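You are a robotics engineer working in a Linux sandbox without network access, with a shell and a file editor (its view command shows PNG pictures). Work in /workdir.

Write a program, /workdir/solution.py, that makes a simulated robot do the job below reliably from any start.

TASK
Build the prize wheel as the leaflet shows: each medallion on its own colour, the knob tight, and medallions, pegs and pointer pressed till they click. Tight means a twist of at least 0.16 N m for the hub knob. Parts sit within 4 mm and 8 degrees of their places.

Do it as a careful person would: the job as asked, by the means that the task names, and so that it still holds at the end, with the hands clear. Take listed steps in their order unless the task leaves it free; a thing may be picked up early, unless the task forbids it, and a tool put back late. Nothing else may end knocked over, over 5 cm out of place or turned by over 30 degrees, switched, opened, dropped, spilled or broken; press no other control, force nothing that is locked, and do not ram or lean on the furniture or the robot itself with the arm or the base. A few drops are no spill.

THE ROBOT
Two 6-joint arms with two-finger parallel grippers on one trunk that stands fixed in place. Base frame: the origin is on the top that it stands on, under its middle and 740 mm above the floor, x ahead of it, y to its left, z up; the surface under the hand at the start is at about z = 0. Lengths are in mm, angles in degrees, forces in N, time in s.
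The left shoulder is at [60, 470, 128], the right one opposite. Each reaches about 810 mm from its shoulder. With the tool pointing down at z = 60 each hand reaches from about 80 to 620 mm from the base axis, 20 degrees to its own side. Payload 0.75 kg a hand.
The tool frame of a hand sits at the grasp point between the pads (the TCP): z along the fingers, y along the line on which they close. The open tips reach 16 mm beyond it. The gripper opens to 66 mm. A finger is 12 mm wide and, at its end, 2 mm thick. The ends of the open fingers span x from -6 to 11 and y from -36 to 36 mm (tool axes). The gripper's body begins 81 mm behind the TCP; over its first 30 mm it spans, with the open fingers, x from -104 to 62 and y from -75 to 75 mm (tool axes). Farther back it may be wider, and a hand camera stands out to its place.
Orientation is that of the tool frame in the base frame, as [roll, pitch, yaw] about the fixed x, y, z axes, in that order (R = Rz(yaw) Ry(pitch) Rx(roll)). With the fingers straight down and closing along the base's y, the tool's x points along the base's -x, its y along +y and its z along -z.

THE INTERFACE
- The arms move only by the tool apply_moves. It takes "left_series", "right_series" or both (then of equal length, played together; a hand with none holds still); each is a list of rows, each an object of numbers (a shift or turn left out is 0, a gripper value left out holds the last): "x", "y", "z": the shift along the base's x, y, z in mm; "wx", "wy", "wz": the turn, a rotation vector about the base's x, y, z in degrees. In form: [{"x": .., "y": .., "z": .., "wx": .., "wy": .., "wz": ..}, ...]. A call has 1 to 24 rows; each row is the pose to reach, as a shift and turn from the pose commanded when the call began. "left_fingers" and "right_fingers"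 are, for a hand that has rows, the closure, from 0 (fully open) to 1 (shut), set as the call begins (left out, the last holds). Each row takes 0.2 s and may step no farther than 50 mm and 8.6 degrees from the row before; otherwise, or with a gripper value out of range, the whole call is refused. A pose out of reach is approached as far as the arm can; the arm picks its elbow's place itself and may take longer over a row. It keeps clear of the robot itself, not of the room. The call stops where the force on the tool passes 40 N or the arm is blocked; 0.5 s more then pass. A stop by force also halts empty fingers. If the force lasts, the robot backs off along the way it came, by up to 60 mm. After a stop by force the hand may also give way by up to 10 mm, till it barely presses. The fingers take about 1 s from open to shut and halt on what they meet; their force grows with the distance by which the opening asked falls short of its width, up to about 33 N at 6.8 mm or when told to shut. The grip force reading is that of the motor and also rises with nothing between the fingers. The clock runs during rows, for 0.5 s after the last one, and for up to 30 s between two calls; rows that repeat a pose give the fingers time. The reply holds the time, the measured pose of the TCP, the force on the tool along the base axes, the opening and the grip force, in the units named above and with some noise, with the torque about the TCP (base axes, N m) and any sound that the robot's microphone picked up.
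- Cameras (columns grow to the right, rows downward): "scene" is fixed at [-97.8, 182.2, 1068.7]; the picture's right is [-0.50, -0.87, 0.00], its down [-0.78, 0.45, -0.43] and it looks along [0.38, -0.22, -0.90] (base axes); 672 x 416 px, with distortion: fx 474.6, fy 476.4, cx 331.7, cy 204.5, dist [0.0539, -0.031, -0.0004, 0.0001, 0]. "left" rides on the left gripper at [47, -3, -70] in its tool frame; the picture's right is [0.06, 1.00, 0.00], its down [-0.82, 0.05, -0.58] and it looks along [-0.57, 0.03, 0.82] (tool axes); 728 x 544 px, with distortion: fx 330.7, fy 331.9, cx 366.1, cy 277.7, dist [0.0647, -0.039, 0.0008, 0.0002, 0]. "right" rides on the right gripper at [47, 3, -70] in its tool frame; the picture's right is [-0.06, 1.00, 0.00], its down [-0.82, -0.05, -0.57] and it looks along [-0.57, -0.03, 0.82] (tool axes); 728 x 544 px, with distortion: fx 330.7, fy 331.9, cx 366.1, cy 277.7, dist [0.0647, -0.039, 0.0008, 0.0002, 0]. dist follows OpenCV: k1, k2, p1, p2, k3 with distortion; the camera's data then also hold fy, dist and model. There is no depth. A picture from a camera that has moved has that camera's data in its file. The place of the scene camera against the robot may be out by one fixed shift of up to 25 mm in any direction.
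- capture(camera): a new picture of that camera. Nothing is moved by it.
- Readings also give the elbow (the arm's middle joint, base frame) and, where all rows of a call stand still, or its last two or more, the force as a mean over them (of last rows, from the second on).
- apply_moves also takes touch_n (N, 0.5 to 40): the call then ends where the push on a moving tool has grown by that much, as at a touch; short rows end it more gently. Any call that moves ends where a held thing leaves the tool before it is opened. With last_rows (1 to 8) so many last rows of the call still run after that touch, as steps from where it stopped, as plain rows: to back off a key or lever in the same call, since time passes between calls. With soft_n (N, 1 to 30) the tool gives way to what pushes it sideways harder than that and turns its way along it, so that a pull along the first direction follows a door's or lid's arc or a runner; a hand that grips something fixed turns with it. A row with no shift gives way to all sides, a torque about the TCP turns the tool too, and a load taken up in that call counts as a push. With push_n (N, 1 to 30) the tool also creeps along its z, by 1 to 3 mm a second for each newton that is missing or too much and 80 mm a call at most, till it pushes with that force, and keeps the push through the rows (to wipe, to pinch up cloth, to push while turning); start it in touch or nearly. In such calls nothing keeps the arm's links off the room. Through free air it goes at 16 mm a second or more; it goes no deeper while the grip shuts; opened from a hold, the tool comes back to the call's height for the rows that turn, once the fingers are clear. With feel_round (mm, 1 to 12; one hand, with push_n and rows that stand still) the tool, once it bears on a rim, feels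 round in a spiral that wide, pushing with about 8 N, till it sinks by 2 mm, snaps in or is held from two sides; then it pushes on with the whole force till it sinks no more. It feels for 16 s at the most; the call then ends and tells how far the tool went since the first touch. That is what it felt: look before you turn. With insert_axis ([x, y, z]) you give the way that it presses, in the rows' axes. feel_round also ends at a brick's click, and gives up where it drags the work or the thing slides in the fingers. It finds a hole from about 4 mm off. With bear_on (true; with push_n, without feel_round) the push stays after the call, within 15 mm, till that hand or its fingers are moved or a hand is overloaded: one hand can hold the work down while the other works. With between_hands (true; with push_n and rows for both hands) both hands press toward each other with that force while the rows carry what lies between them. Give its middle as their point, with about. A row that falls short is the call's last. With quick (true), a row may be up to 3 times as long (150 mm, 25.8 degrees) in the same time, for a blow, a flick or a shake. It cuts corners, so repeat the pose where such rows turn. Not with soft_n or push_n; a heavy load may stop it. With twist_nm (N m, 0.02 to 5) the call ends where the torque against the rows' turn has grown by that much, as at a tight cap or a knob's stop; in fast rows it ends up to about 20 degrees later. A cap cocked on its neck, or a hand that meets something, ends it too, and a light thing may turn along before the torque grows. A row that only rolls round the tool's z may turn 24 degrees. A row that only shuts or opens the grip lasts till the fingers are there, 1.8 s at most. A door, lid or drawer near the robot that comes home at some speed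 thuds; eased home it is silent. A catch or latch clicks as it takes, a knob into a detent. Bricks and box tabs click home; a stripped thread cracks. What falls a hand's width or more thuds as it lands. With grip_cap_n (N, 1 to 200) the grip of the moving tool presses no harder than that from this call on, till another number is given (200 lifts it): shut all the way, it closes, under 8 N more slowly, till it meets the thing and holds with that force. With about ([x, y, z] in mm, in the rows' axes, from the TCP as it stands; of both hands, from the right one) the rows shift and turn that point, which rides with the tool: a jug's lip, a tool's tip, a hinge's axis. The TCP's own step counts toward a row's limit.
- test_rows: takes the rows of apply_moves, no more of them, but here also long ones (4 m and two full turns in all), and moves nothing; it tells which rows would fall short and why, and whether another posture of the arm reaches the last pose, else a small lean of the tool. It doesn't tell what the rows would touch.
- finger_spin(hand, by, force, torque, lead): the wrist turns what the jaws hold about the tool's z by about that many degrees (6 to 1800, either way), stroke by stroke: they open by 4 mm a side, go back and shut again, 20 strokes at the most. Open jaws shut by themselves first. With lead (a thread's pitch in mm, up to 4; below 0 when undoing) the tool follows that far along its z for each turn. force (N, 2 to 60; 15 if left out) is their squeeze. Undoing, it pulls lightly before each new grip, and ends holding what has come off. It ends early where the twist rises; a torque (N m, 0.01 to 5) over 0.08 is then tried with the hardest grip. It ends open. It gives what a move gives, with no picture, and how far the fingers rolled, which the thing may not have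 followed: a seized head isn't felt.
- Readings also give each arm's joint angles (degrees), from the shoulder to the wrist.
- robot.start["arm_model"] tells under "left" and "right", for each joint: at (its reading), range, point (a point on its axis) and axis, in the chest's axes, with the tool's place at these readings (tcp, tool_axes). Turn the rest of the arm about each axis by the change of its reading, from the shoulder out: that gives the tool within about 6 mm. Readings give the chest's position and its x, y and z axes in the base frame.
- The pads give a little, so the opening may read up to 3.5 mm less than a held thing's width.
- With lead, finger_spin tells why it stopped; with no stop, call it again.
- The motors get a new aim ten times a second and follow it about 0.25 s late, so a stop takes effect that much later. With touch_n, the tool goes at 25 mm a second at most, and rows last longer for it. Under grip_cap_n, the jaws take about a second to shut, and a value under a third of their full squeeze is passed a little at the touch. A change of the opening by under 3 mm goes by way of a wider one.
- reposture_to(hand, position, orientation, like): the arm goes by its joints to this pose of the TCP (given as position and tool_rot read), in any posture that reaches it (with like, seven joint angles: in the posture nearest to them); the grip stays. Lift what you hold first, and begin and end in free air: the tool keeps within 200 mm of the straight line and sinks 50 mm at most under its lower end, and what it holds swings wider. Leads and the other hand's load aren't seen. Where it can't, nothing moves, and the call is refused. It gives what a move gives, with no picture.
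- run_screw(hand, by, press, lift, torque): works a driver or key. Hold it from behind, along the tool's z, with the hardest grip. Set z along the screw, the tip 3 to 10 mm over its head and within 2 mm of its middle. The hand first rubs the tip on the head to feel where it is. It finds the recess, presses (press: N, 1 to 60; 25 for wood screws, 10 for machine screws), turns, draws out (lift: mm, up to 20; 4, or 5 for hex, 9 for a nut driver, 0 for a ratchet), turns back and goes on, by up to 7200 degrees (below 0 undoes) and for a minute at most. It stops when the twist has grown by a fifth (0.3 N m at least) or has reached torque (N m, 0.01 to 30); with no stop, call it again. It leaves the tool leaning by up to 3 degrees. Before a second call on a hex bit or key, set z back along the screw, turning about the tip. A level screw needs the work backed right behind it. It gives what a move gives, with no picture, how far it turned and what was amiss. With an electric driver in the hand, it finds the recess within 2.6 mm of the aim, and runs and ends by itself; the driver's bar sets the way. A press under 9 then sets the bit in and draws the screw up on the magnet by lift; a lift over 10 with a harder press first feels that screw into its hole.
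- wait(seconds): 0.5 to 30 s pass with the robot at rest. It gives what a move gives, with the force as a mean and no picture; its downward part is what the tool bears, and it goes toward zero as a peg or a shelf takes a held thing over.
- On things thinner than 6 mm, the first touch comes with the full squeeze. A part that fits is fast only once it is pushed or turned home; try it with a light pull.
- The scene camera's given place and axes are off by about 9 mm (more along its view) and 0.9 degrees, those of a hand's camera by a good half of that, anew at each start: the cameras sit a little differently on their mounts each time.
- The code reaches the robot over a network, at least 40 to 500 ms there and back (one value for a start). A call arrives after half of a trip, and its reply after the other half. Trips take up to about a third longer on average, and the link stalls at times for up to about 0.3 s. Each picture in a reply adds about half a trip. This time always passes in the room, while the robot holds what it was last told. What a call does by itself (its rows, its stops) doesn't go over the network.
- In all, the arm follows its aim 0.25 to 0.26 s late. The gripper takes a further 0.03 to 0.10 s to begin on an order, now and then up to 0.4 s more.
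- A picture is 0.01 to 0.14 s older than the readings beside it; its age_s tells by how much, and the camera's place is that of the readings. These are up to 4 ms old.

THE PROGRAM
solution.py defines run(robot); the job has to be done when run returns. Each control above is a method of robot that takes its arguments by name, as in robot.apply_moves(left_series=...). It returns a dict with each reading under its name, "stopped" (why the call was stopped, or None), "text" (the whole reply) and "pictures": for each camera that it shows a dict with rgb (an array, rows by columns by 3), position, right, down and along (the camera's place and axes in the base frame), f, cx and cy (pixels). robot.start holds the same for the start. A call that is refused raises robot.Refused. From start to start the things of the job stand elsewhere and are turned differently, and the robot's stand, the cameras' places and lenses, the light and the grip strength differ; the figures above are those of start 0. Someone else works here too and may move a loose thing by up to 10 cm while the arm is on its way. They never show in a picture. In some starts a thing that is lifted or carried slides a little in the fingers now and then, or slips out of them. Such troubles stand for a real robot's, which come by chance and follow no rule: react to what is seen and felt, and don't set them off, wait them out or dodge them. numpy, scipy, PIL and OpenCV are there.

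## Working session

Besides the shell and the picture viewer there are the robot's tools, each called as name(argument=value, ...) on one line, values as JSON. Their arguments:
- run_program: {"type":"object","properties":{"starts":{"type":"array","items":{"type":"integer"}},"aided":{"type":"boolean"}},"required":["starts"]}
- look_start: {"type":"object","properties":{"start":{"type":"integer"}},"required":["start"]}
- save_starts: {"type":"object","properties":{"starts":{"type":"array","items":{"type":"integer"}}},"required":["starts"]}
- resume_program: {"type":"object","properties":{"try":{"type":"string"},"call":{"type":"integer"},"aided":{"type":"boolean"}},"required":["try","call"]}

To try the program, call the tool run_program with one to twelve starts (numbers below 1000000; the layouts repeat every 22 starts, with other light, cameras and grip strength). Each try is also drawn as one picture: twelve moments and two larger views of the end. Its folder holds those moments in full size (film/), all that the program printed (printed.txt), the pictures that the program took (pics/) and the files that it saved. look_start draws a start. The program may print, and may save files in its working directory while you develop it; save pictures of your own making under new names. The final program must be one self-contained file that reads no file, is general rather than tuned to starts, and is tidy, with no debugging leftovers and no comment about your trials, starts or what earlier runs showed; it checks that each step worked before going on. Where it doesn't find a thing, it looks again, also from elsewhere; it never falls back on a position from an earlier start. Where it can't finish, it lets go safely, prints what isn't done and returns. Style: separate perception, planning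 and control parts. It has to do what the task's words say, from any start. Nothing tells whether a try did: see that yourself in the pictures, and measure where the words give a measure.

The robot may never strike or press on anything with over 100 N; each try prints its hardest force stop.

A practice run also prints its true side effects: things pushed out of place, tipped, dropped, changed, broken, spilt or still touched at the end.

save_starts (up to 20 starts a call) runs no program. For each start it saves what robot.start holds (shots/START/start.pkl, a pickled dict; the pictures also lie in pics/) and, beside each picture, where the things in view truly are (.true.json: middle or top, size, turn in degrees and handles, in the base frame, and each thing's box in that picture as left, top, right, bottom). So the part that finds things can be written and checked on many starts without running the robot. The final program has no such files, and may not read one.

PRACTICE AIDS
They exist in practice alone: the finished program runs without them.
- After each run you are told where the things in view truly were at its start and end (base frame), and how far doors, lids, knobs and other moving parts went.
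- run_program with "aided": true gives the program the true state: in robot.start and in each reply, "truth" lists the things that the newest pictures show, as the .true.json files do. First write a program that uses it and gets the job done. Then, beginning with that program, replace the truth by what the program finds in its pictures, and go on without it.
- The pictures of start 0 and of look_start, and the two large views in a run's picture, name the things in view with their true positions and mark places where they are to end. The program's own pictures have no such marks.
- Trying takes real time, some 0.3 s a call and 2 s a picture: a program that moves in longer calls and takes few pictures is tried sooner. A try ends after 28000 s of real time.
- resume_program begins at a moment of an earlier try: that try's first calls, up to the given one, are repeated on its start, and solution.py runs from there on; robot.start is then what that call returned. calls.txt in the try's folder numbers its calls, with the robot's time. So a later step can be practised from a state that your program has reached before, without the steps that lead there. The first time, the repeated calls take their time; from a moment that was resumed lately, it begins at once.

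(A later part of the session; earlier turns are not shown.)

run_program(starts=[2200,2201,2202,2203,2204,2205,2206,2207,2208,2209,2210])

```text
start 2200: the program ran to its end; ended at 1526 s after 779 calls; force stops 0; side effects: none; picture: runs/058_start2200/film.png
truly, at the start (base frame, mm): wheel base middle [358.0, 40.0, 45.0], turned -90.0 degrees; nylon bearing middle [386.0, -299.0, 10.0], turned 112.0 degrees; prize wheel middle [373.0, 316.0, 20.0], turned -60.0 degrees; long spacer middle [495.0, 57.0, 29.0], turned -103.0 degrees; red medallion middle [165.0, -375.0, 11.0], turned -103.0 degrees; yellow medallion middle [366.0, -188.0, 15.0], turned -4.0 degrees; green medallion middle [407.0, -472.0, 11.0], turned 142.0 degrees; blue medallion middle [275.0, -468.0, 11.0], turned 102.0 degrees; white medallion middle [347.0, -471.0, 11.0], turned -126.0 degrees; hub knob middle [156.0, -165.0, 9.0], turned -68.0 degrees; black medallion middle [190.0, -267.0, 11.0], turned 89.0 degrees; brass peg middle [500.0, 141.0, 15.0], turned -75.0 degrees; brass peg middle [189.0, -424.0, 15.0], turned -10.0 degrees; brass peg middle [152.0, -117.0, 15.0], turned 141.0 degrees; brass peg middle [448.0, -316.0, 19.0], turned 136.0 degrees; brass peg middle [516.0, -355.0, 15.0], turned -59.0 degrees
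truly, at the end (base frame, mm): wheel base middle [358.0, 40.0, 45.0], turned -90.0 degrees; prize wheel middle [359.0, 60.0, 50.0], turned -89.0 degrees; long spacer middle [358.0, -62.0, 51.0], turned -119.0 degrees; red medallion middle [359.0, 5.0, 53.0], turned 121.0 degrees; yellow medallion middle [407.0, 33.0, 53.0], turned 40.0 degrees; green medallion middle [406.0, 88.0, 53.0], turned -8.0 degrees; blue medallion middle [358.0, 115.0, 53.0], turned -31.0 degrees; white medallion middle [311.0, 87.0, 53.0], turned -113.0 degrees; hub knob middle [358.0, 60.0, 76.0], turned -145.0 degrees; black medallion middle [311.0, 32.0, 53.0], turned 89.0 degrees; brass peg middle [318.0, -11.0, 58.0], turned 61.0 degrees; brass peg middle [277.0, 59.0, 58.0], turned 48.0 degrees; brass peg middle [399.0, 131.0, 59.0], turned -85.0 degrees; brass peg middle [440.0, 61.0, 59.0], turned -12.0 degrees; brass peg middle [317.0, 130.0, 58.0], turned 135.0 degrees; brass peg middle [400.0, -11.0, 58.0], turned -84.0 degrees
the knob is twisted tight with 0.33 N m
the pointer is 0.1 degrees off its place
the prize wheel is built

start 2201: the program ran to its end; ended at 1745 s after 947 calls; force stops 0; side effects: none; picture: runs/058_start2201/film.png
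truly, at the start (base frame, mm): wheel base middle [308.0, 90.0, 45.0], turned -90.0 degrees; nylon bearing middle [103.0, -151.0, 6.0], turned -12.0 degrees; prize wheel middle [309.0, 386.0, 20.0], turned -88.0 degrees; long spacer middle [324.0, -435.0, 29.0], turned -50.0 degrees; red medallion middle [380.0, -335.0, 15.0], turned 51.0 degrees; yellow medallion middle [245.0, -124.0, 15.0], turned -147.0 degrees; green medallion middle [474.0, -148.0, 11.0], turned -18.0 degrees; blue medallion middle [330.0, -295.0, 15.0], turned 13.0 degrees; white medallion middle [464.0, 2.0, 11.0], turned 39.0 degrees; hub knob middle [467.0, -315.0, 9.0], turned -123.0 degrees; black medallion middle [457.0, -256.0, 11.0], turned -13.0 degrees; brass peg middle [240.0, -222.0, 19.0], turned 144.0 degrees; brass peg middle [454.0, -41.0, 15.0], turned 8.0 degrees; brass peg middle [255.0, -319.0, 10.0], turned 104.0 degrees; brass peg middle [215.0, -307.0, 10.0], turned -123.0 degrees; red pointer middle [282.0, -390.0, 10.0], turned -9.0 degrees
truly, at the end (base frame, mm): wheel base middle [308.0, 90.0, 45.0], turned -90.0 degrees; prize wheel middle [309.0, 110.0, 50.0], turned -90.0 degrees; long spacer middle [309.0, -12.0, 51.0], turned 11.0 degrees; red medallion middle [309.0, 55.0, 53.0], turned 67.0 degrees; yellow medallion middle [356.0, 83.0, 53.0], turned -101.0 degrees; green medallion middle [356.0, 138.0, 53.0], turned 147.0 degrees; blue medallion middle [308.0, 165.0, 53.0], turned 178.0 degrees; white medallion middle [261.0, 137.0, 53.0], turned 85.0 degrees; hub knob middle [308.0, 110.0, 76.0], turned -151.0 degrees; black medallion middle [261.0, 82.0, 53.0], turned -13.0 degrees; brass peg middle [350.0, 39.0, 58.0], turned 127.0 degrees; brass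 peg middle [227.0, 109.0, 58.0], turned -4.0 degrees; brass peg middle [268.0, 39.0, 58.0], turned 44.0 degrees; brass peg middle [267.0, 180.0, 58.0], turned -46.0 degrees; brass peg middle [349.0, 180.0, 59.0], turned 95.0 degrees; brass peg middle [390.0, 110.0, 59.0], turned -19.0 degrees
the knob is twisted tight with 0.35 N m
the pointer is 0.3 degrees off its place
the prize wheel is built

start 2202: the program ran to its end; ended at 1643 s after 767 calls; force stops 0; side effects: none; picture: runs/058_start2202/film.png
truly, at the start (base frame, mm): wheel base middle [266.0, -21.0, 45.0], turned -90.0 degrees; nylon bearing middle [344.0, -530.0, 6.0], turned -73.0 degrees; prize wheel middle [261.0, 300.0, 20.0], turned -95.0 degrees; long spacer middle [116.0, -252.0, 29.0], turned -9.0 degrees; red medallion middle [233.0, -313.0, 15.0], turned 5.0 degrees; yellow medallion middle [67.0, -190.0, 11.0], turned -25.0 degrees; green medallion middle [417.0, -236.0, 11.0], turned 171.0 degrees; blue medallion middle [414.0, -50.0, 11.0], turned -163.0 degrees; white medallion middle [306.0, -305.0, 15.0], turned -5.0 degrees; hub knob middle [412.0, -183.0, 9.0], turned -72.0 degrees; black medallion middle [343.0, -223.0, 15.0], turned 38.0 degrees; brass peg middle [125.0, -125.0, 15.0], turned 129.0 degrees; brass peg middle [408.0, -302.0, 15.0], turned 82.0 degrees; brass peg middle [309.0, -346.0, 19.0], turned -171.0 degrees; brass peg middle [232.0, -376.0, 19.0], turned 102.0 degrees; brass peg middle [204.0, -233.0, 19.0], turned -141.0 degrees
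truly, at the end (base frame, mm): wheel base middle [266.0, -21.0, 45.0], turned -90.0 degrees; prize wheel middle [267.0, -1.0, 50.0], turned -90.0 degrees; long spacer middle [266.0, -124.0, 51.0], turned -24.0 degrees; red medallion middle [267.0, -56.0, 53.0], turned 49.0 degrees; yellow medallion middle [314.0, -29.0, 53.0], turned -12.0 degrees; green medallion middle [315.0, 26.0, 53.0], turned -145.0 degrees; blue medallion middle [267.0, 54.0, 53.0], turned -120.0 degrees; white medallion middle [219.0, 27.0, 53.0], turned 69.0 degrees; hub knob middle [266.0, -1.0, 76.0], turned -8.0 degrees; black medallion middle [219.0, -28.0, 53.0], turned 111.0 degrees; brass peg middle [185.0, -1.0, 58.0], turned 159.0 degrees; brass peg middle [349.0, -1.0, 58.0], turned 141.0 degrees; brass peg middle [308.0, 69.0, 58.0], turned -114.0 degrees; brass peg middle [226.0, 70.0, 58.0], turned 177.0 degrees; brass peg middle [307.0, -72.0, 59.0], turned -113.0 degrees; brass peg middle [226.0, -72.0, 58.0], turned 106.0 degrees
the knob is twisted tight with 0.52 N m
setback: the green medallion is not where it was seen
the pointer is 0.2 degrees off its place
the prize wheel is built

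start 2203: the program ran to its end; ended at 1787 s after 838 calls; force stops 0; side effects: none; picture: runs/058_start2203/film.png
truly, at the start (base frame, mm): wheel base middle [308.0, 90.0, 45.0], turned -90.0 degrees; nylon bearing middle [104.0, -197.0, 6.0], turned -117.0 degrees; prize wheel middle [356.0, 351.0, 20.0], turned -75.0 degrees; long spacer middle [120.0, -289.0, 29.0], turned 77.0 degrees; red medallion middle [183.0, -385.0, 11.0], turned -129.0 degrees; yellow medallion middle [466.0, -330.0, 11.0], turned 96.0 degrees; green medallion middle [454.0, -392.0, 11.0], turned -32.0 degrees; blue medallion middle [246.0, -252.0, 15.0], turned -169.0 degrees; white medallion middle [456.0, -14.0, 11.0], turned 53.0 degrees; hub knob middle [404.0, -278.0, 13.0], turned -123.0 degrees; black medallion middle [455.0, -181.0, 11.0], turned -79.0 degrees; brass peg middle [322.0, -231.0, 19.0], turned -89.0 degrees; brass peg middle [419.0, -196.0, 19.0], turned 101.0 degrees; brass peg middle [466.0, -65.0, 15.0], turned 64.0 degrees; brass peg middle [458.0, -234.0, 15.0], turned -94.0 degrees; brass peg middle [371.0, -381.0, 15.0], turned -147.0 degrees
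truly, at the end (base frame, mm): wheel base middle [308.0, 90.0, 45.0], turned -90.0 degrees; prize wheel middle [309.0, 109.0, 50.0], turned -89.0 degrees; long spacer middle [308.0, -13.0, 51.0], turned 62.0 degrees; red medallion middle [310.0, 54.0, 53.0], turned 57.0 degrees; yellow medallion middle [357.0, 83.0, 53.0], turned 168.0 degrees; green medallion middle [356.0, 138.0, 53.0], turned -137.0 degrees; blue medallion middle [308.0, 164.0, 53.0], turned 58.0 degrees; white medallion middle [261.0, 136.0, 53.0], turned 56.0 degrees; hub knob middle [308.0, 110.0, 76.0], turned -145.0 degrees; black medallion middle [262.0, 81.0, 53.0], turned -14.0 degrees; brass peg middle [390.0, 111.0, 58.0], turned -55.0 degrees; brass peg middle [227.0, 108.0, 58.0], turned 149.0 degrees; brass peg middle [269.0, 38.0, 59.0], turned 110.0 degrees; brass peg middle [348.0, 180.0, 59.0], turned 117.0 degrees; brass peg middle [266.0, 179.0, 58.0], turned 49.0 degrees; brass peg middle [351.0, 39.0, 58.0], turned 123.0 degrees
the knob is twisted tight with 0.35 N m
the pointer is 0.4 degrees off its place
the prize wheel is built

start 2204: the program ran to its end; ended at 1873 s after 936 calls; force stops 0; side effects: none; picture: runs/058_start2204/film.png
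truly, at the start (base frame, mm): wheel base middle [358.0, 40.0, 45.0], turned -90.0 degrees; nylon bearing middle [363.0, -352.0, 10.0], turned -90.0 degrees; prize wheel middle [375.0, 344.0, 20.0], turned -98.0 degrees; long spacer middle [499.0, -54.0, 29.0], turned 54.0 degrees; red medallion middle [525.0, -303.0, 11.0], turned 142.0 degrees; yellow medallion middle [132.0, -207.0, 11.0], turned -17.0 degrees; green medallion middle [192.0, -277.0, 11.0], turned -15.0 degrees; blue medallion middle [394.0, -143.0, 15.0], turned 75.0 degrees; white medallion middle [417.0, -272.0, 15.0], turned -133.0 degrees; hub knob middle [425.0, -508.0, 9.0], turned -30.0 degrees; black medallion middle [505.0, -185.0, 11.0], turned 34.0 degrees; brass peg middle [326.0, -126.0, 19.0], turned -79.0 degrees; brass peg middle [166.0, -160.0, 15.0], turned -86.0 degrees; brass peg middle [523.0, -253.0, 15.0], turned -77.0 degrees; brass peg middle [335.0, -164.0, 19.0], turned 126.0 degrees; brass peg middle [307.0, -356.0, 19.0], turned 60.0 degrees
truly, at the end (base frame, mm): wheel base middle [261.0, 44.0, 45.0], turned -90.0 degrees; prize wheel middle [261.0, 64.0, 50.0], turned -90.0 degrees; long spacer middle [260.0, -57.0, 51.0], turned 68.0 degrees; red medallion middle [261.0, 9.0, 53.0], turned -114.0 degrees; yellow medallion middle [309.0, 36.0, 53.0], turned 14.0 degrees; green medallion middle [309.0, 91.0, 53.0], turned -16.0 degrees; blue medallion middle [262.0, 119.0, 53.0], turned 122.0 degrees; white medallion middle [214.0, 91.0, 53.0], turned -13.0 degrees; hub knob middle [261.0, 64.0, 76.0], turned 95.0 degrees; black medallion middle [213.0, 36.0, 53.0], turned 80.0 degrees; brass peg middle [301.0, -7.0, 59.0], turned -24.0 degrees; brass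 peg middle [220.0, -7.0, 58.0], turned -50.0 degrees; brass peg middle [179.0, 64.0, 58.0], turned 17.0 degrees; brass peg middle [343.0, 63.0, 59.0], turned -177.0 degrees; brass peg middle [303.0, 135.0, 58.0], turned 148.0 degrees; brass peg middle [221.0, 134.0, 58.0], turned 86.0 degrees
setback: something was moved during the calibration
the knob is twisted tight with 0.35 N m
the pointer is 0.3 degrees off its place
the prize wheel is built

start 2205: the program ran to its end; ended at 2800 s after 1227 calls; force stops 0; side effects: none; picture: runs/058_start2205/film.png
truly, at the start (base frame, mm): wheel base middle [308.0, 90.0, 45.0], turned -90.0 degrees; nylon bearing middle [328.0, -412.0, 6.0], turned 49.0 degrees; prize wheel middle [324.0, 401.0, 20.0], turned -67.0 degrees; long spacer middle [274.0, -215.0, 33.0], turned -10.0 degrees; red medallion middle [276.0, -120.0, 15.0], turned 20.0 degrees; yellow medallion middle [482.0, -236.0, 11.0], turned 26.0 degrees; green medallion middle [134.0, -96.0, 11.0], turned -98.0 degrees; blue medallion middle [171.0, -349.0, 11.0], turned -51.0 degrees; white medallion middle [289.0, -169.0, 15.0], turned 162.0 degrees; hub knob middle [391.0, -130.0, 13.0], turned -30.0 degrees; black medallion middle [471.0, -143.0, 11.0], turned -140.0 degrees; brass peg middle [136.0, -221.0, 15.0], turned 109.0 degrees; brass peg middle [216.0, -210.0, 10.0], turned 149.0 degrees; brass peg middle [311.0, -253.0, 19.0], turned 61.0 degrees; brass peg middle [283.0, -295.0, 19.0], turned 86.0 degrees; brass peg middle [141.0, -290.0, 15.0], turned -33.0 degrees
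truly, at the end (base frame, mm): wheel base middle [308.0, 90.0, 45.0], turned -90.0 degrees; prize wheel middle [308.0, 110.0, 50.0], turned 157.0 degrees; long spacer middle [271.0, -214.0, 33.0], turned -10.0 degrees; red medallion middle [257.0, 131.0, 53.0], turned -62.0 degrees; yellow medallion middle [264.0, 77.0, 53.0], turned 32.0 degrees; green medallion middle [315.0, 55.0, 53.0], turned -60.0 degrees; blue medallion middle [359.0, 89.0, 53.0], turned -75.0 degrees; white medallion middle [352.0, 143.0, 53.0], turned -40.0 degrees; hub knob middle [308.0, 110.0, 76.0], turned -67.0 degrees; black medallion middle [301.0, 164.0, 53.0], turned 58.0 degrees; brass peg middle [357.0, 45.0, 58.0], turned -166.0 degrees; brass peg middle [204.0, -200.0, 10.0], turned 0.0 degrees; brass peg middle [389.0, 120.0, 58.0], turned 173.0 degrees; brass peg middle [340.0, 185.0, 58.0], turned -147.0 degrees; brass peg middle [276.0, 35.0, 58.0], turned -26.0 degrees; brass peg middle [259.0, 175.0, 58.0], turned -151.0 degrees
setback: the seat of the bearing is not to be seen
the knob is twisted tight with 0.32 N m
setback: the black medallion is not where it was seen
setback: the peg lies otherwise than it seemed to
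setback: stopped in row 3 (right hand): the held thing left the tool; the commanded pose is now the measured one
setback: the peg is not in the hand
setback: the peg is not in the hand
setback: the peg lies otherwise than it seemed to
setback: the peg lies otherwise than it seemed to
setback: the peg lies otherwise than it seemed to
setback: the peg is not in the hand
setback: the peg is not in the hand
setback: the peg is not in the hand
setback: the peg is not in the hand
setback: the peg is not in the hand
setback: the peg is not in the hand
gave up: too many setbacks
not done: a peg is not fitted
not done: a spacer is not fitted
not done: a pointer is not fitted
not done: the wheel and the pointer are not lined up

start 2206: the program ran to its end; ended at 1729 s after 903 calls; force stops 0; side effects: none; picture: runs/058_start2206/film.png
truly, at the start (base frame, mm): wheel base middle [368.0, 43.0, 45.0], turned -87.0 degrees; nylon bearing middle [363.0, -352.0, 10.0], turned -90.0 degrees; prize wheel middle [353.0, 342.0, 20.0], turned -99.0 degrees; long spacer middle [397.0, -228.0, 33.0], turned -127.0 degrees; red medallion middle [432.0, -463.0, 11.0], turned -12.0 degrees; yellow medallion middle [430.0, -179.0, 15.0], turned 14.0 degrees; green medallion middle [497.0, -196.0, 11.0], turned 29.0 degrees; blue medallion middle [516.0, -374.0, 11.0], turned 68.0 degrees; white medallion middle [142.0, -230.0, 11.0], turned -21.0 degrees; hub knob middle [237.0, -467.0, 9.0], turned -124.0 degrees; black medallion middle [140.0, -140.0, 11.0], turned -151.0 degrees; brass peg middle [280.0, -303.0, 19.0], turned -9.0 degrees; brass peg middle [273.0, -354.0, 19.0], turned -84.0 degrees; brass peg middle [272.0, -266.0, 10.0], turned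 -89.0 degrees; brass peg middle [431.0, -282.0, 19.0], turned 73.0 degrees; brass peg middle [521.0, -259.0, 15.0], turned 156.0 degrees
truly, at the end (base frame, mm): wheel base middle [367.0, 44.0, 45.0], turned -86.0 degrees; prize wheel middle [366.0, 64.0, 50.0], turned -89.0 degrees; long spacer middle [373.0, -58.0, 51.0], turned -110.0 degrees; red medallion middle [367.0, 9.0, 53.0], turned 79.0 degrees; yellow medallion middle [414.0, 37.0, 53.0], turned 61.0 degrees; green medallion middle [413.0, 92.0, 53.0], turned -134.0 degrees; blue medallion middle [365.0, 119.0, 53.0], turned 25.0 degrees; white medallion middle [318.0, 90.0, 53.0], turned -125.0 degrees; hub knob middle [366.0, 64.0, 76.0], turned 42.0 degrees; black medallion middle [319.0, 35.0, 53.0], turned 60.0 degrees; brass peg middle [284.0, 62.0, 58.0], turned 40.0 degrees; brass peg middle [448.0, 65.0, 58.0], turned -36.0 degrees; brass peg middle [405.0, 136.0, 58.0], turned 140.0 degrees; brass peg middle [409.0, -6.0, 58.0], turned 131.0 degrees; brass peg middle [327.0, -8.0, 58.0], turned -145.0 degrees; brass peg middle [324.0, 134.0, 58.0], turned 19.0 degrees
setback: the knob is not in the hand
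setback: stopped in row 1 (left hand): the held thing left the tool; the commanded pose is now the measured one
the knob is twisted tight with 0.40 N m
the pointer is 0.4 degrees off its place
the prize wheel is built

start 2207: the program ran to its end; ended at 1685 s after 786 calls; force stops 0; side effects: none; picture: runs/058_start2207/film.png
truly, at the start (base frame, mm): wheel base middle [358.0, 40.0, 45.0], turned -90.0 degrees; nylon bearing middle [529.0, -441.0, 6.0], turned 155.0 degrees; prize wheel middle [408.0, 336.0, 20.0], turned -73.0 degrees; long spacer middle [463.0, -344.0, 33.0], turned 28.0 degrees; red medallion middle [198.0, -354.0, 11.0], turned 22.0 degrees; yellow medallion middle [202.0, -177.0, 11.0], turned -141.0 degrees; green medallion middle [211.0, -430.0, 11.0], turned 5.0 degrees; blue medallion middle [213.0, -291.0, 11.0], turned -86.0 degrees; white medallion middle [529.0, -342.0, 11.0], turned 79.0 degrees; hub knob middle [411.0, -438.0, 9.0], turned -152.0 degrees; black medallion middle [344.0, -251.0, 15.0], turned 64.0 degrees; brass peg middle [175.0, -275.0, 15.0], turned 107.0 degrees; brass peg middle [506.0, -208.0, 15.0], turned 89.0 degrees; brass peg middle [204.0, -56.0, 15.0], turned 162.0 degrees; brass peg middle [318.0, -201.0, 19.0], turned 32.0 degrees; brass peg middle [355.0, -415.0, 15.0], turned 141.0 degrees
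truly, at the end (base frame, mm): wheel base middle [358.0, 40.0, 45.0], turned -90.0 degrees; prize wheel middle [358.0, 59.0, 50.0], turned -90.0 degrees; long spacer middle [358.0, -62.0, 51.0], turned 75.0 degrees; red medallion middle [358.0, 4.0, 53.0], turned 81.0 degrees; yellow medallion middle [406.0, 31.0, 53.0], turned -125.0 degrees; green medallion middle [406.0, 86.0, 53.0], turned 35.0 degrees; blue medallion middle [359.0, 114.0, 53.0], turned 154.0 degrees; white medallion middle [311.0, 87.0, 53.0], turned -24.0 degrees; hub knob middle [358.0, 60.0, 76.0], turned 154.0 degrees; black medallion middle [310.0, 32.0, 53.0], turned 92.0 degrees; brass peg middle [276.0, 60.0, 58.0], turned -44.0 degrees; brass peg middle [400.0, 129.0, 58.0], turned -17.0 degrees; brass peg middle [398.0, -12.0, 59.0], turned 42.0 degrees; brass peg middle [318.0, 130.0, 58.0], turned -102.0 degrees; brass peg middle [440.0, 58.0, 58.0], turned -24.0 degrees; brass peg middle [316.0, -11.0, 58.0], turned 117.0 degrees
the knob is twisted tight with 0.29 N m
the pointer is 0.0 degrees off its place
the prize wheel is built

start 2208: the program ran to its end; ended at 1811 s after 856 calls; force stops 0; side effects: none; picture: runs/058_start2208/film.png
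truly, at the start (base frame, mm): wheel base middle [358.0, 90.0, 45.0], turned -90.0 degrees; nylon bearing middle [131.0, -274.0, 6.0], turned -103.0 degrees; prize wheel middle [365.0, 389.0, 20.0], turned -72.0 degrees; long spacer middle [438.0, -167.0, 33.0], turned -62.0 degrees; red medallion middle [267.0, -407.0, 11.0], turned 162.0 degrees; yellow medallion middle [506.0, 100.0, 11.0], turned -173.0 degrees; green medallion middle [388.0, -88.0, 15.0], turned -81.0 degrees; blue medallion middle [506.0, -31.0, 11.0], turned 1.0 degrees; white medallion middle [353.0, -275.0, 15.0], turned 88.0 degrees; hub knob middle [526.0, -202.0, 9.0], turned -43.0 degrees; black medallion middle [186.0, -199.0, 11.0], turned 162.0 degrees; brass peg middle [314.0, -135.0, 19.0], turned 58.0 degrees; brass peg middle [289.0, -305.0, 19.0], turned -13.0 degrees; brass peg middle [341.0, -171.0, 19.0], turned -20.0 degrees; brass peg middle [462.0, -299.0, 19.0], turned -161.0 degrees; brass peg middle [515.0, -123.0, 15.0], turned -37.0 degrees
truly, at the end (base frame, mm): wheel base middle [358.0, 91.0, 45.0], turned -90.0 degrees; prize wheel middle [358.0, 111.0, 50.0], turned -88.0 degrees; long spacer middle [358.0, -11.0, 51.0], turned -47.0 degrees; red medallion middle [360.0, 56.0, 53.0], turned -121.0 degrees; yellow medallion middle [406.0, 84.0, 53.0], turned -156.0 degrees; green medallion middle [405.0, 139.0, 53.0], turned 86.0 degrees; blue medallion middle [356.0, 166.0, 53.0], turned 167.0 degrees; white medallion middle [310.0, 137.0, 53.0], turned 29.0 degrees; hub knob middle [358.0, 111.0, 76.0], turned -18.0 degrees; black medallion middle [311.0, 82.0, 53.0], turned 87.0 degrees; brass peg middle [319.0, 38.0, 58.0], turned 92.0 degrees; brass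 peg middle [315.0, 180.0, 58.0], turned -101.0 degrees; brass peg middle [401.0, 41.0, 58.0], turned 42.0 degrees; brass peg middle [397.0, 183.0, 58.0], turned -14.0 degrees; brass peg middle [439.0, 113.0, 59.0], turned 113.0 degrees; brass peg middle [276.0, 108.0, 58.0], turned -170.0 degrees
the knob is twisted tight with 0.31 N m
the pointer is 0.2 degrees off its place
the prize wheel is built

start 2209: the program ran to its end; ended at 1789 s after 894 calls; force stops 0; side effects: none; picture: runs/058_start2209/film.png
truly, at the start (base frame, mm): wheel base middle [358.0, 40.0, 45.0], turned -90.0 degrees; nylon bearing middle [525.0, -264.0, 6.0], turned -80.0 degrees; prize wheel middle [402.0, 326.0, 20.0], turned -65.0 degrees; long spacer middle [423.0, -185.0, 33.0], turned -31.0 degrees; red medallion middle [135.0, -229.0, 11.0], turned 104.0 degrees; yellow medallion middle [211.0, -148.0, 11.0], turned -112.0 degrees; green medallion middle [507.0, -172.0, 11.0], turned -48.0 degrees; blue medallion middle [342.0, -159.0, 15.0], turned -120.0 degrees; white medallion middle [507.0, -108.0, 11.0], turned -99.0 degrees; hub knob middle [206.0, -465.0, 9.0], turned -16.0 degrees; black medallion middle [380.0, -359.0, 15.0], turned 130.0 degrees; brass peg middle [321.0, -100.0, 7.0], turned 174.0 degrees; brass peg middle [516.0, -37.0, 15.0], turned -102.0 degrees; brass peg middle [524.0, -406.0, 15.0], turned 13.0 degrees; brass peg middle [513.0, -348.0, 15.0], turned -113.0 degrees; brass peg middle [373.0, -233.0, 19.0], turned 106.0 degrees
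truly, at the end (base frame, mm): wheel base middle [358.0, 40.0, 45.0], turned -90.0 degrees; prize wheel middle [358.0, 60.0, 50.0], turned -93.0 degrees; long spacer middle [358.0, -62.0, 51.0], turned -15.0 degrees; red medallion middle [356.0, 5.0, 53.0], turned 117.0 degrees; yellow medallion middle [405.0, 30.0, 53.0], turned -82.0 degrees; green medallion middle [407.0, 85.0, 53.0], turned 129.0 degrees; blue medallion middle [361.0, 115.0, 53.0], turned 43.0 degrees; white medallion middle [312.0, 89.0, 53.0], turned -177.0 degrees; hub knob middle [358.0, 60.0, 76.0], turned 3.0 degrees; black medallion middle [310.0, 34.0, 53.0], turned 98.0 degrees; brass peg middle [403.0, 129.0, 58.0], turned 132.0 degrees; brass peg middle [314.0, -9.0, 58.0], turned -57.0 degrees; brass peg middle [321.0, 132.0, 58.0], turned -81.0 degrees; brass peg middle [440.0, 56.0, 58.0], turned -42.0 degrees; brass peg middle [396.0, -12.0, 58.0], turned 167.0 degrees; brass peg middle [277.0, 64.0, 58.0], turned 29.0 degrees
the knob is twisted tight with 0.41 N m
setback: the peg lies otherwise than it seemed to
setback: the peg lies otherwise than it seemed to
setback: the peg lies otherwise than it seemed to
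the pointer is 0.6 degrees off its place
the prize wheel is built

start 2210: the program ran to its end; ended at 1906 s after 831 calls; force stops 0; side effects: none; picture: runs/058_start2210/film.png
truly, at the start (base frame, mm): wheel base middle [358.0, 40.0, 45.0], turned -90.0 degrees; nylon bearing middle [533.0, -263.0, 6.0], turned 130.0 degrees; prize wheel middle [376.0, 341.0, 20.0], turned -59.0 degrees; long spacer middle [341.0, -301.0, 33.0], turned -177.0 degrees; red medallion middle [191.0, -375.0, 11.0], turned 90.0 degrees; yellow medallion middle [198.0, -217.0, 11.0], turned 89.0 degrees; green medallion middle [358.0, -473.0, 11.0], turned 57.0 degrees; blue medallion middle [385.0, -231.0, 15.0], turned 75.0 degrees; white medallion middle [207.0, -83.0, 11.0], turned -76.0 degrees; hub knob middle [327.0, -386.0, 13.0], turned 164.0 degrees; black medallion middle [502.0, -120.0, 11.0], turned -92.0 degrees; brass peg middle [222.0, -291.0, 6.0], turned 90.0 degrees; brass peg middle [504.0, -14.0, 15.0], turned -125.0 degrees; brass peg middle [303.0, -284.0, 19.0], turned 100.0 degrees; brass peg middle [504.0, -405.0, 15.0], turned 84.0 degrees; brass peg middle [226.0, -452.0, 15.0], turned 49.0 degrees
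truly, at the end (base frame, mm): wheel base middle [358.0, 40.0, 45.0], turned -90.0 degrees; prize wheel middle [359.0, 60.0, 50.0], turned -89.0 degrees; long spacer middle [358.0, -62.0, 51.0], turned -147.0 degrees; red medallion middle [360.0, 5.0, 53.0], turned -90.0 degrees; yellow medallion middle [407.0, 33.0, 53.0], turned 134.0 degrees; green medallion middle [406.0, 88.0, 53.0], turned -93.0 degrees; blue medallion middle [358.0, 115.0, 53.0], turned -44.0 degrees; white medallion middle [311.0, 87.0, 53.0], turned -61.0 degrees; hub knob middle [358.0, 60.0, 76.0], turned 77.0 degrees; black medallion middle [312.0, 32.0, 53.0], turned -77.0 degrees; brass peg middle [277.0, 59.0, 58.0], turned -34.0 degrees; brass peg middle [440.0, 61.0, 58.0], turned 42.0 degrees; brass peg middle [317.0, 130.0, 58.0], turned -85.0 degrees; brass peg middle [401.0, -11.0, 58.0], turned -67.0 degrees; brass peg middle [319.0, -11.0, 58.0], turned 121.0 degrees; brass peg middle [398.0, 131.0, 58.0], turned 137.0 degrees
the knob is twisted tight with 0.39 N m
the pointer is 0.2 degrees off its place
the prize wheel is built
```

```bash
cd /workdir; md5sum solution.py /tmp/final_v1.py; ls runs | tail -15; ls runs/058_start2205; cat runs/058_start2205/printed.txt; wc -l src/*
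```

```text
3e00771398e955b9ba4274eea64968ee  solution.py
3e00771398e955b9ba4274eea64968ee  /tmp/final_v1.py
057_start676
057_start677
057_start678
057_start679
058_start2200
058_start2201
058_start2202
058_start2203
058_start2204
058_start2205
058_start2206
058_start2207
058_start2208
058_start2209
058_start2210
calls.txt
film
film.png
pics
printed.txt
solution.py
setback: the seat of the bearing is not to be seen
the knob is twisted tight with 0.32 N m
setback: the black medallion is not where it was seen
setback: the peg lies otherwise than it seemed to
setback: stopped in row 3 (right hand): the held thing left the tool; the commanded pose is now the measured one
setback: the peg is not in the hand
setback: the peg is not in the hand
setback: the peg lies otherwise than it seemed to
setback: the peg lies otherwise than it seemed to
setback: the peg lies otherwise than it seemed to
setback: the peg is not in the hand
setback: the peg is not in the hand
setback: the peg is not in the hand
setback: the peg is not in the hand
setback: the peg is not in the hand
setback: the peg is not in the hand
gave up: too many setbacks
not done: a peg is not fitted
not done: a spacer is not fitted
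not done: a pointer is not fitted
not done: the wheel and the pointer are not lined up
   106 src/a_geometry.py
    96 src/b_kinematics.py
   258 src/c_shapes.py
   434 src/d_vision.py
   190 src/e_parts.py
   373 src/f_bench.py
   404 src/g_planning.py
   202 src/h_control.py
   585 src/i_job.py
  2648 total
```

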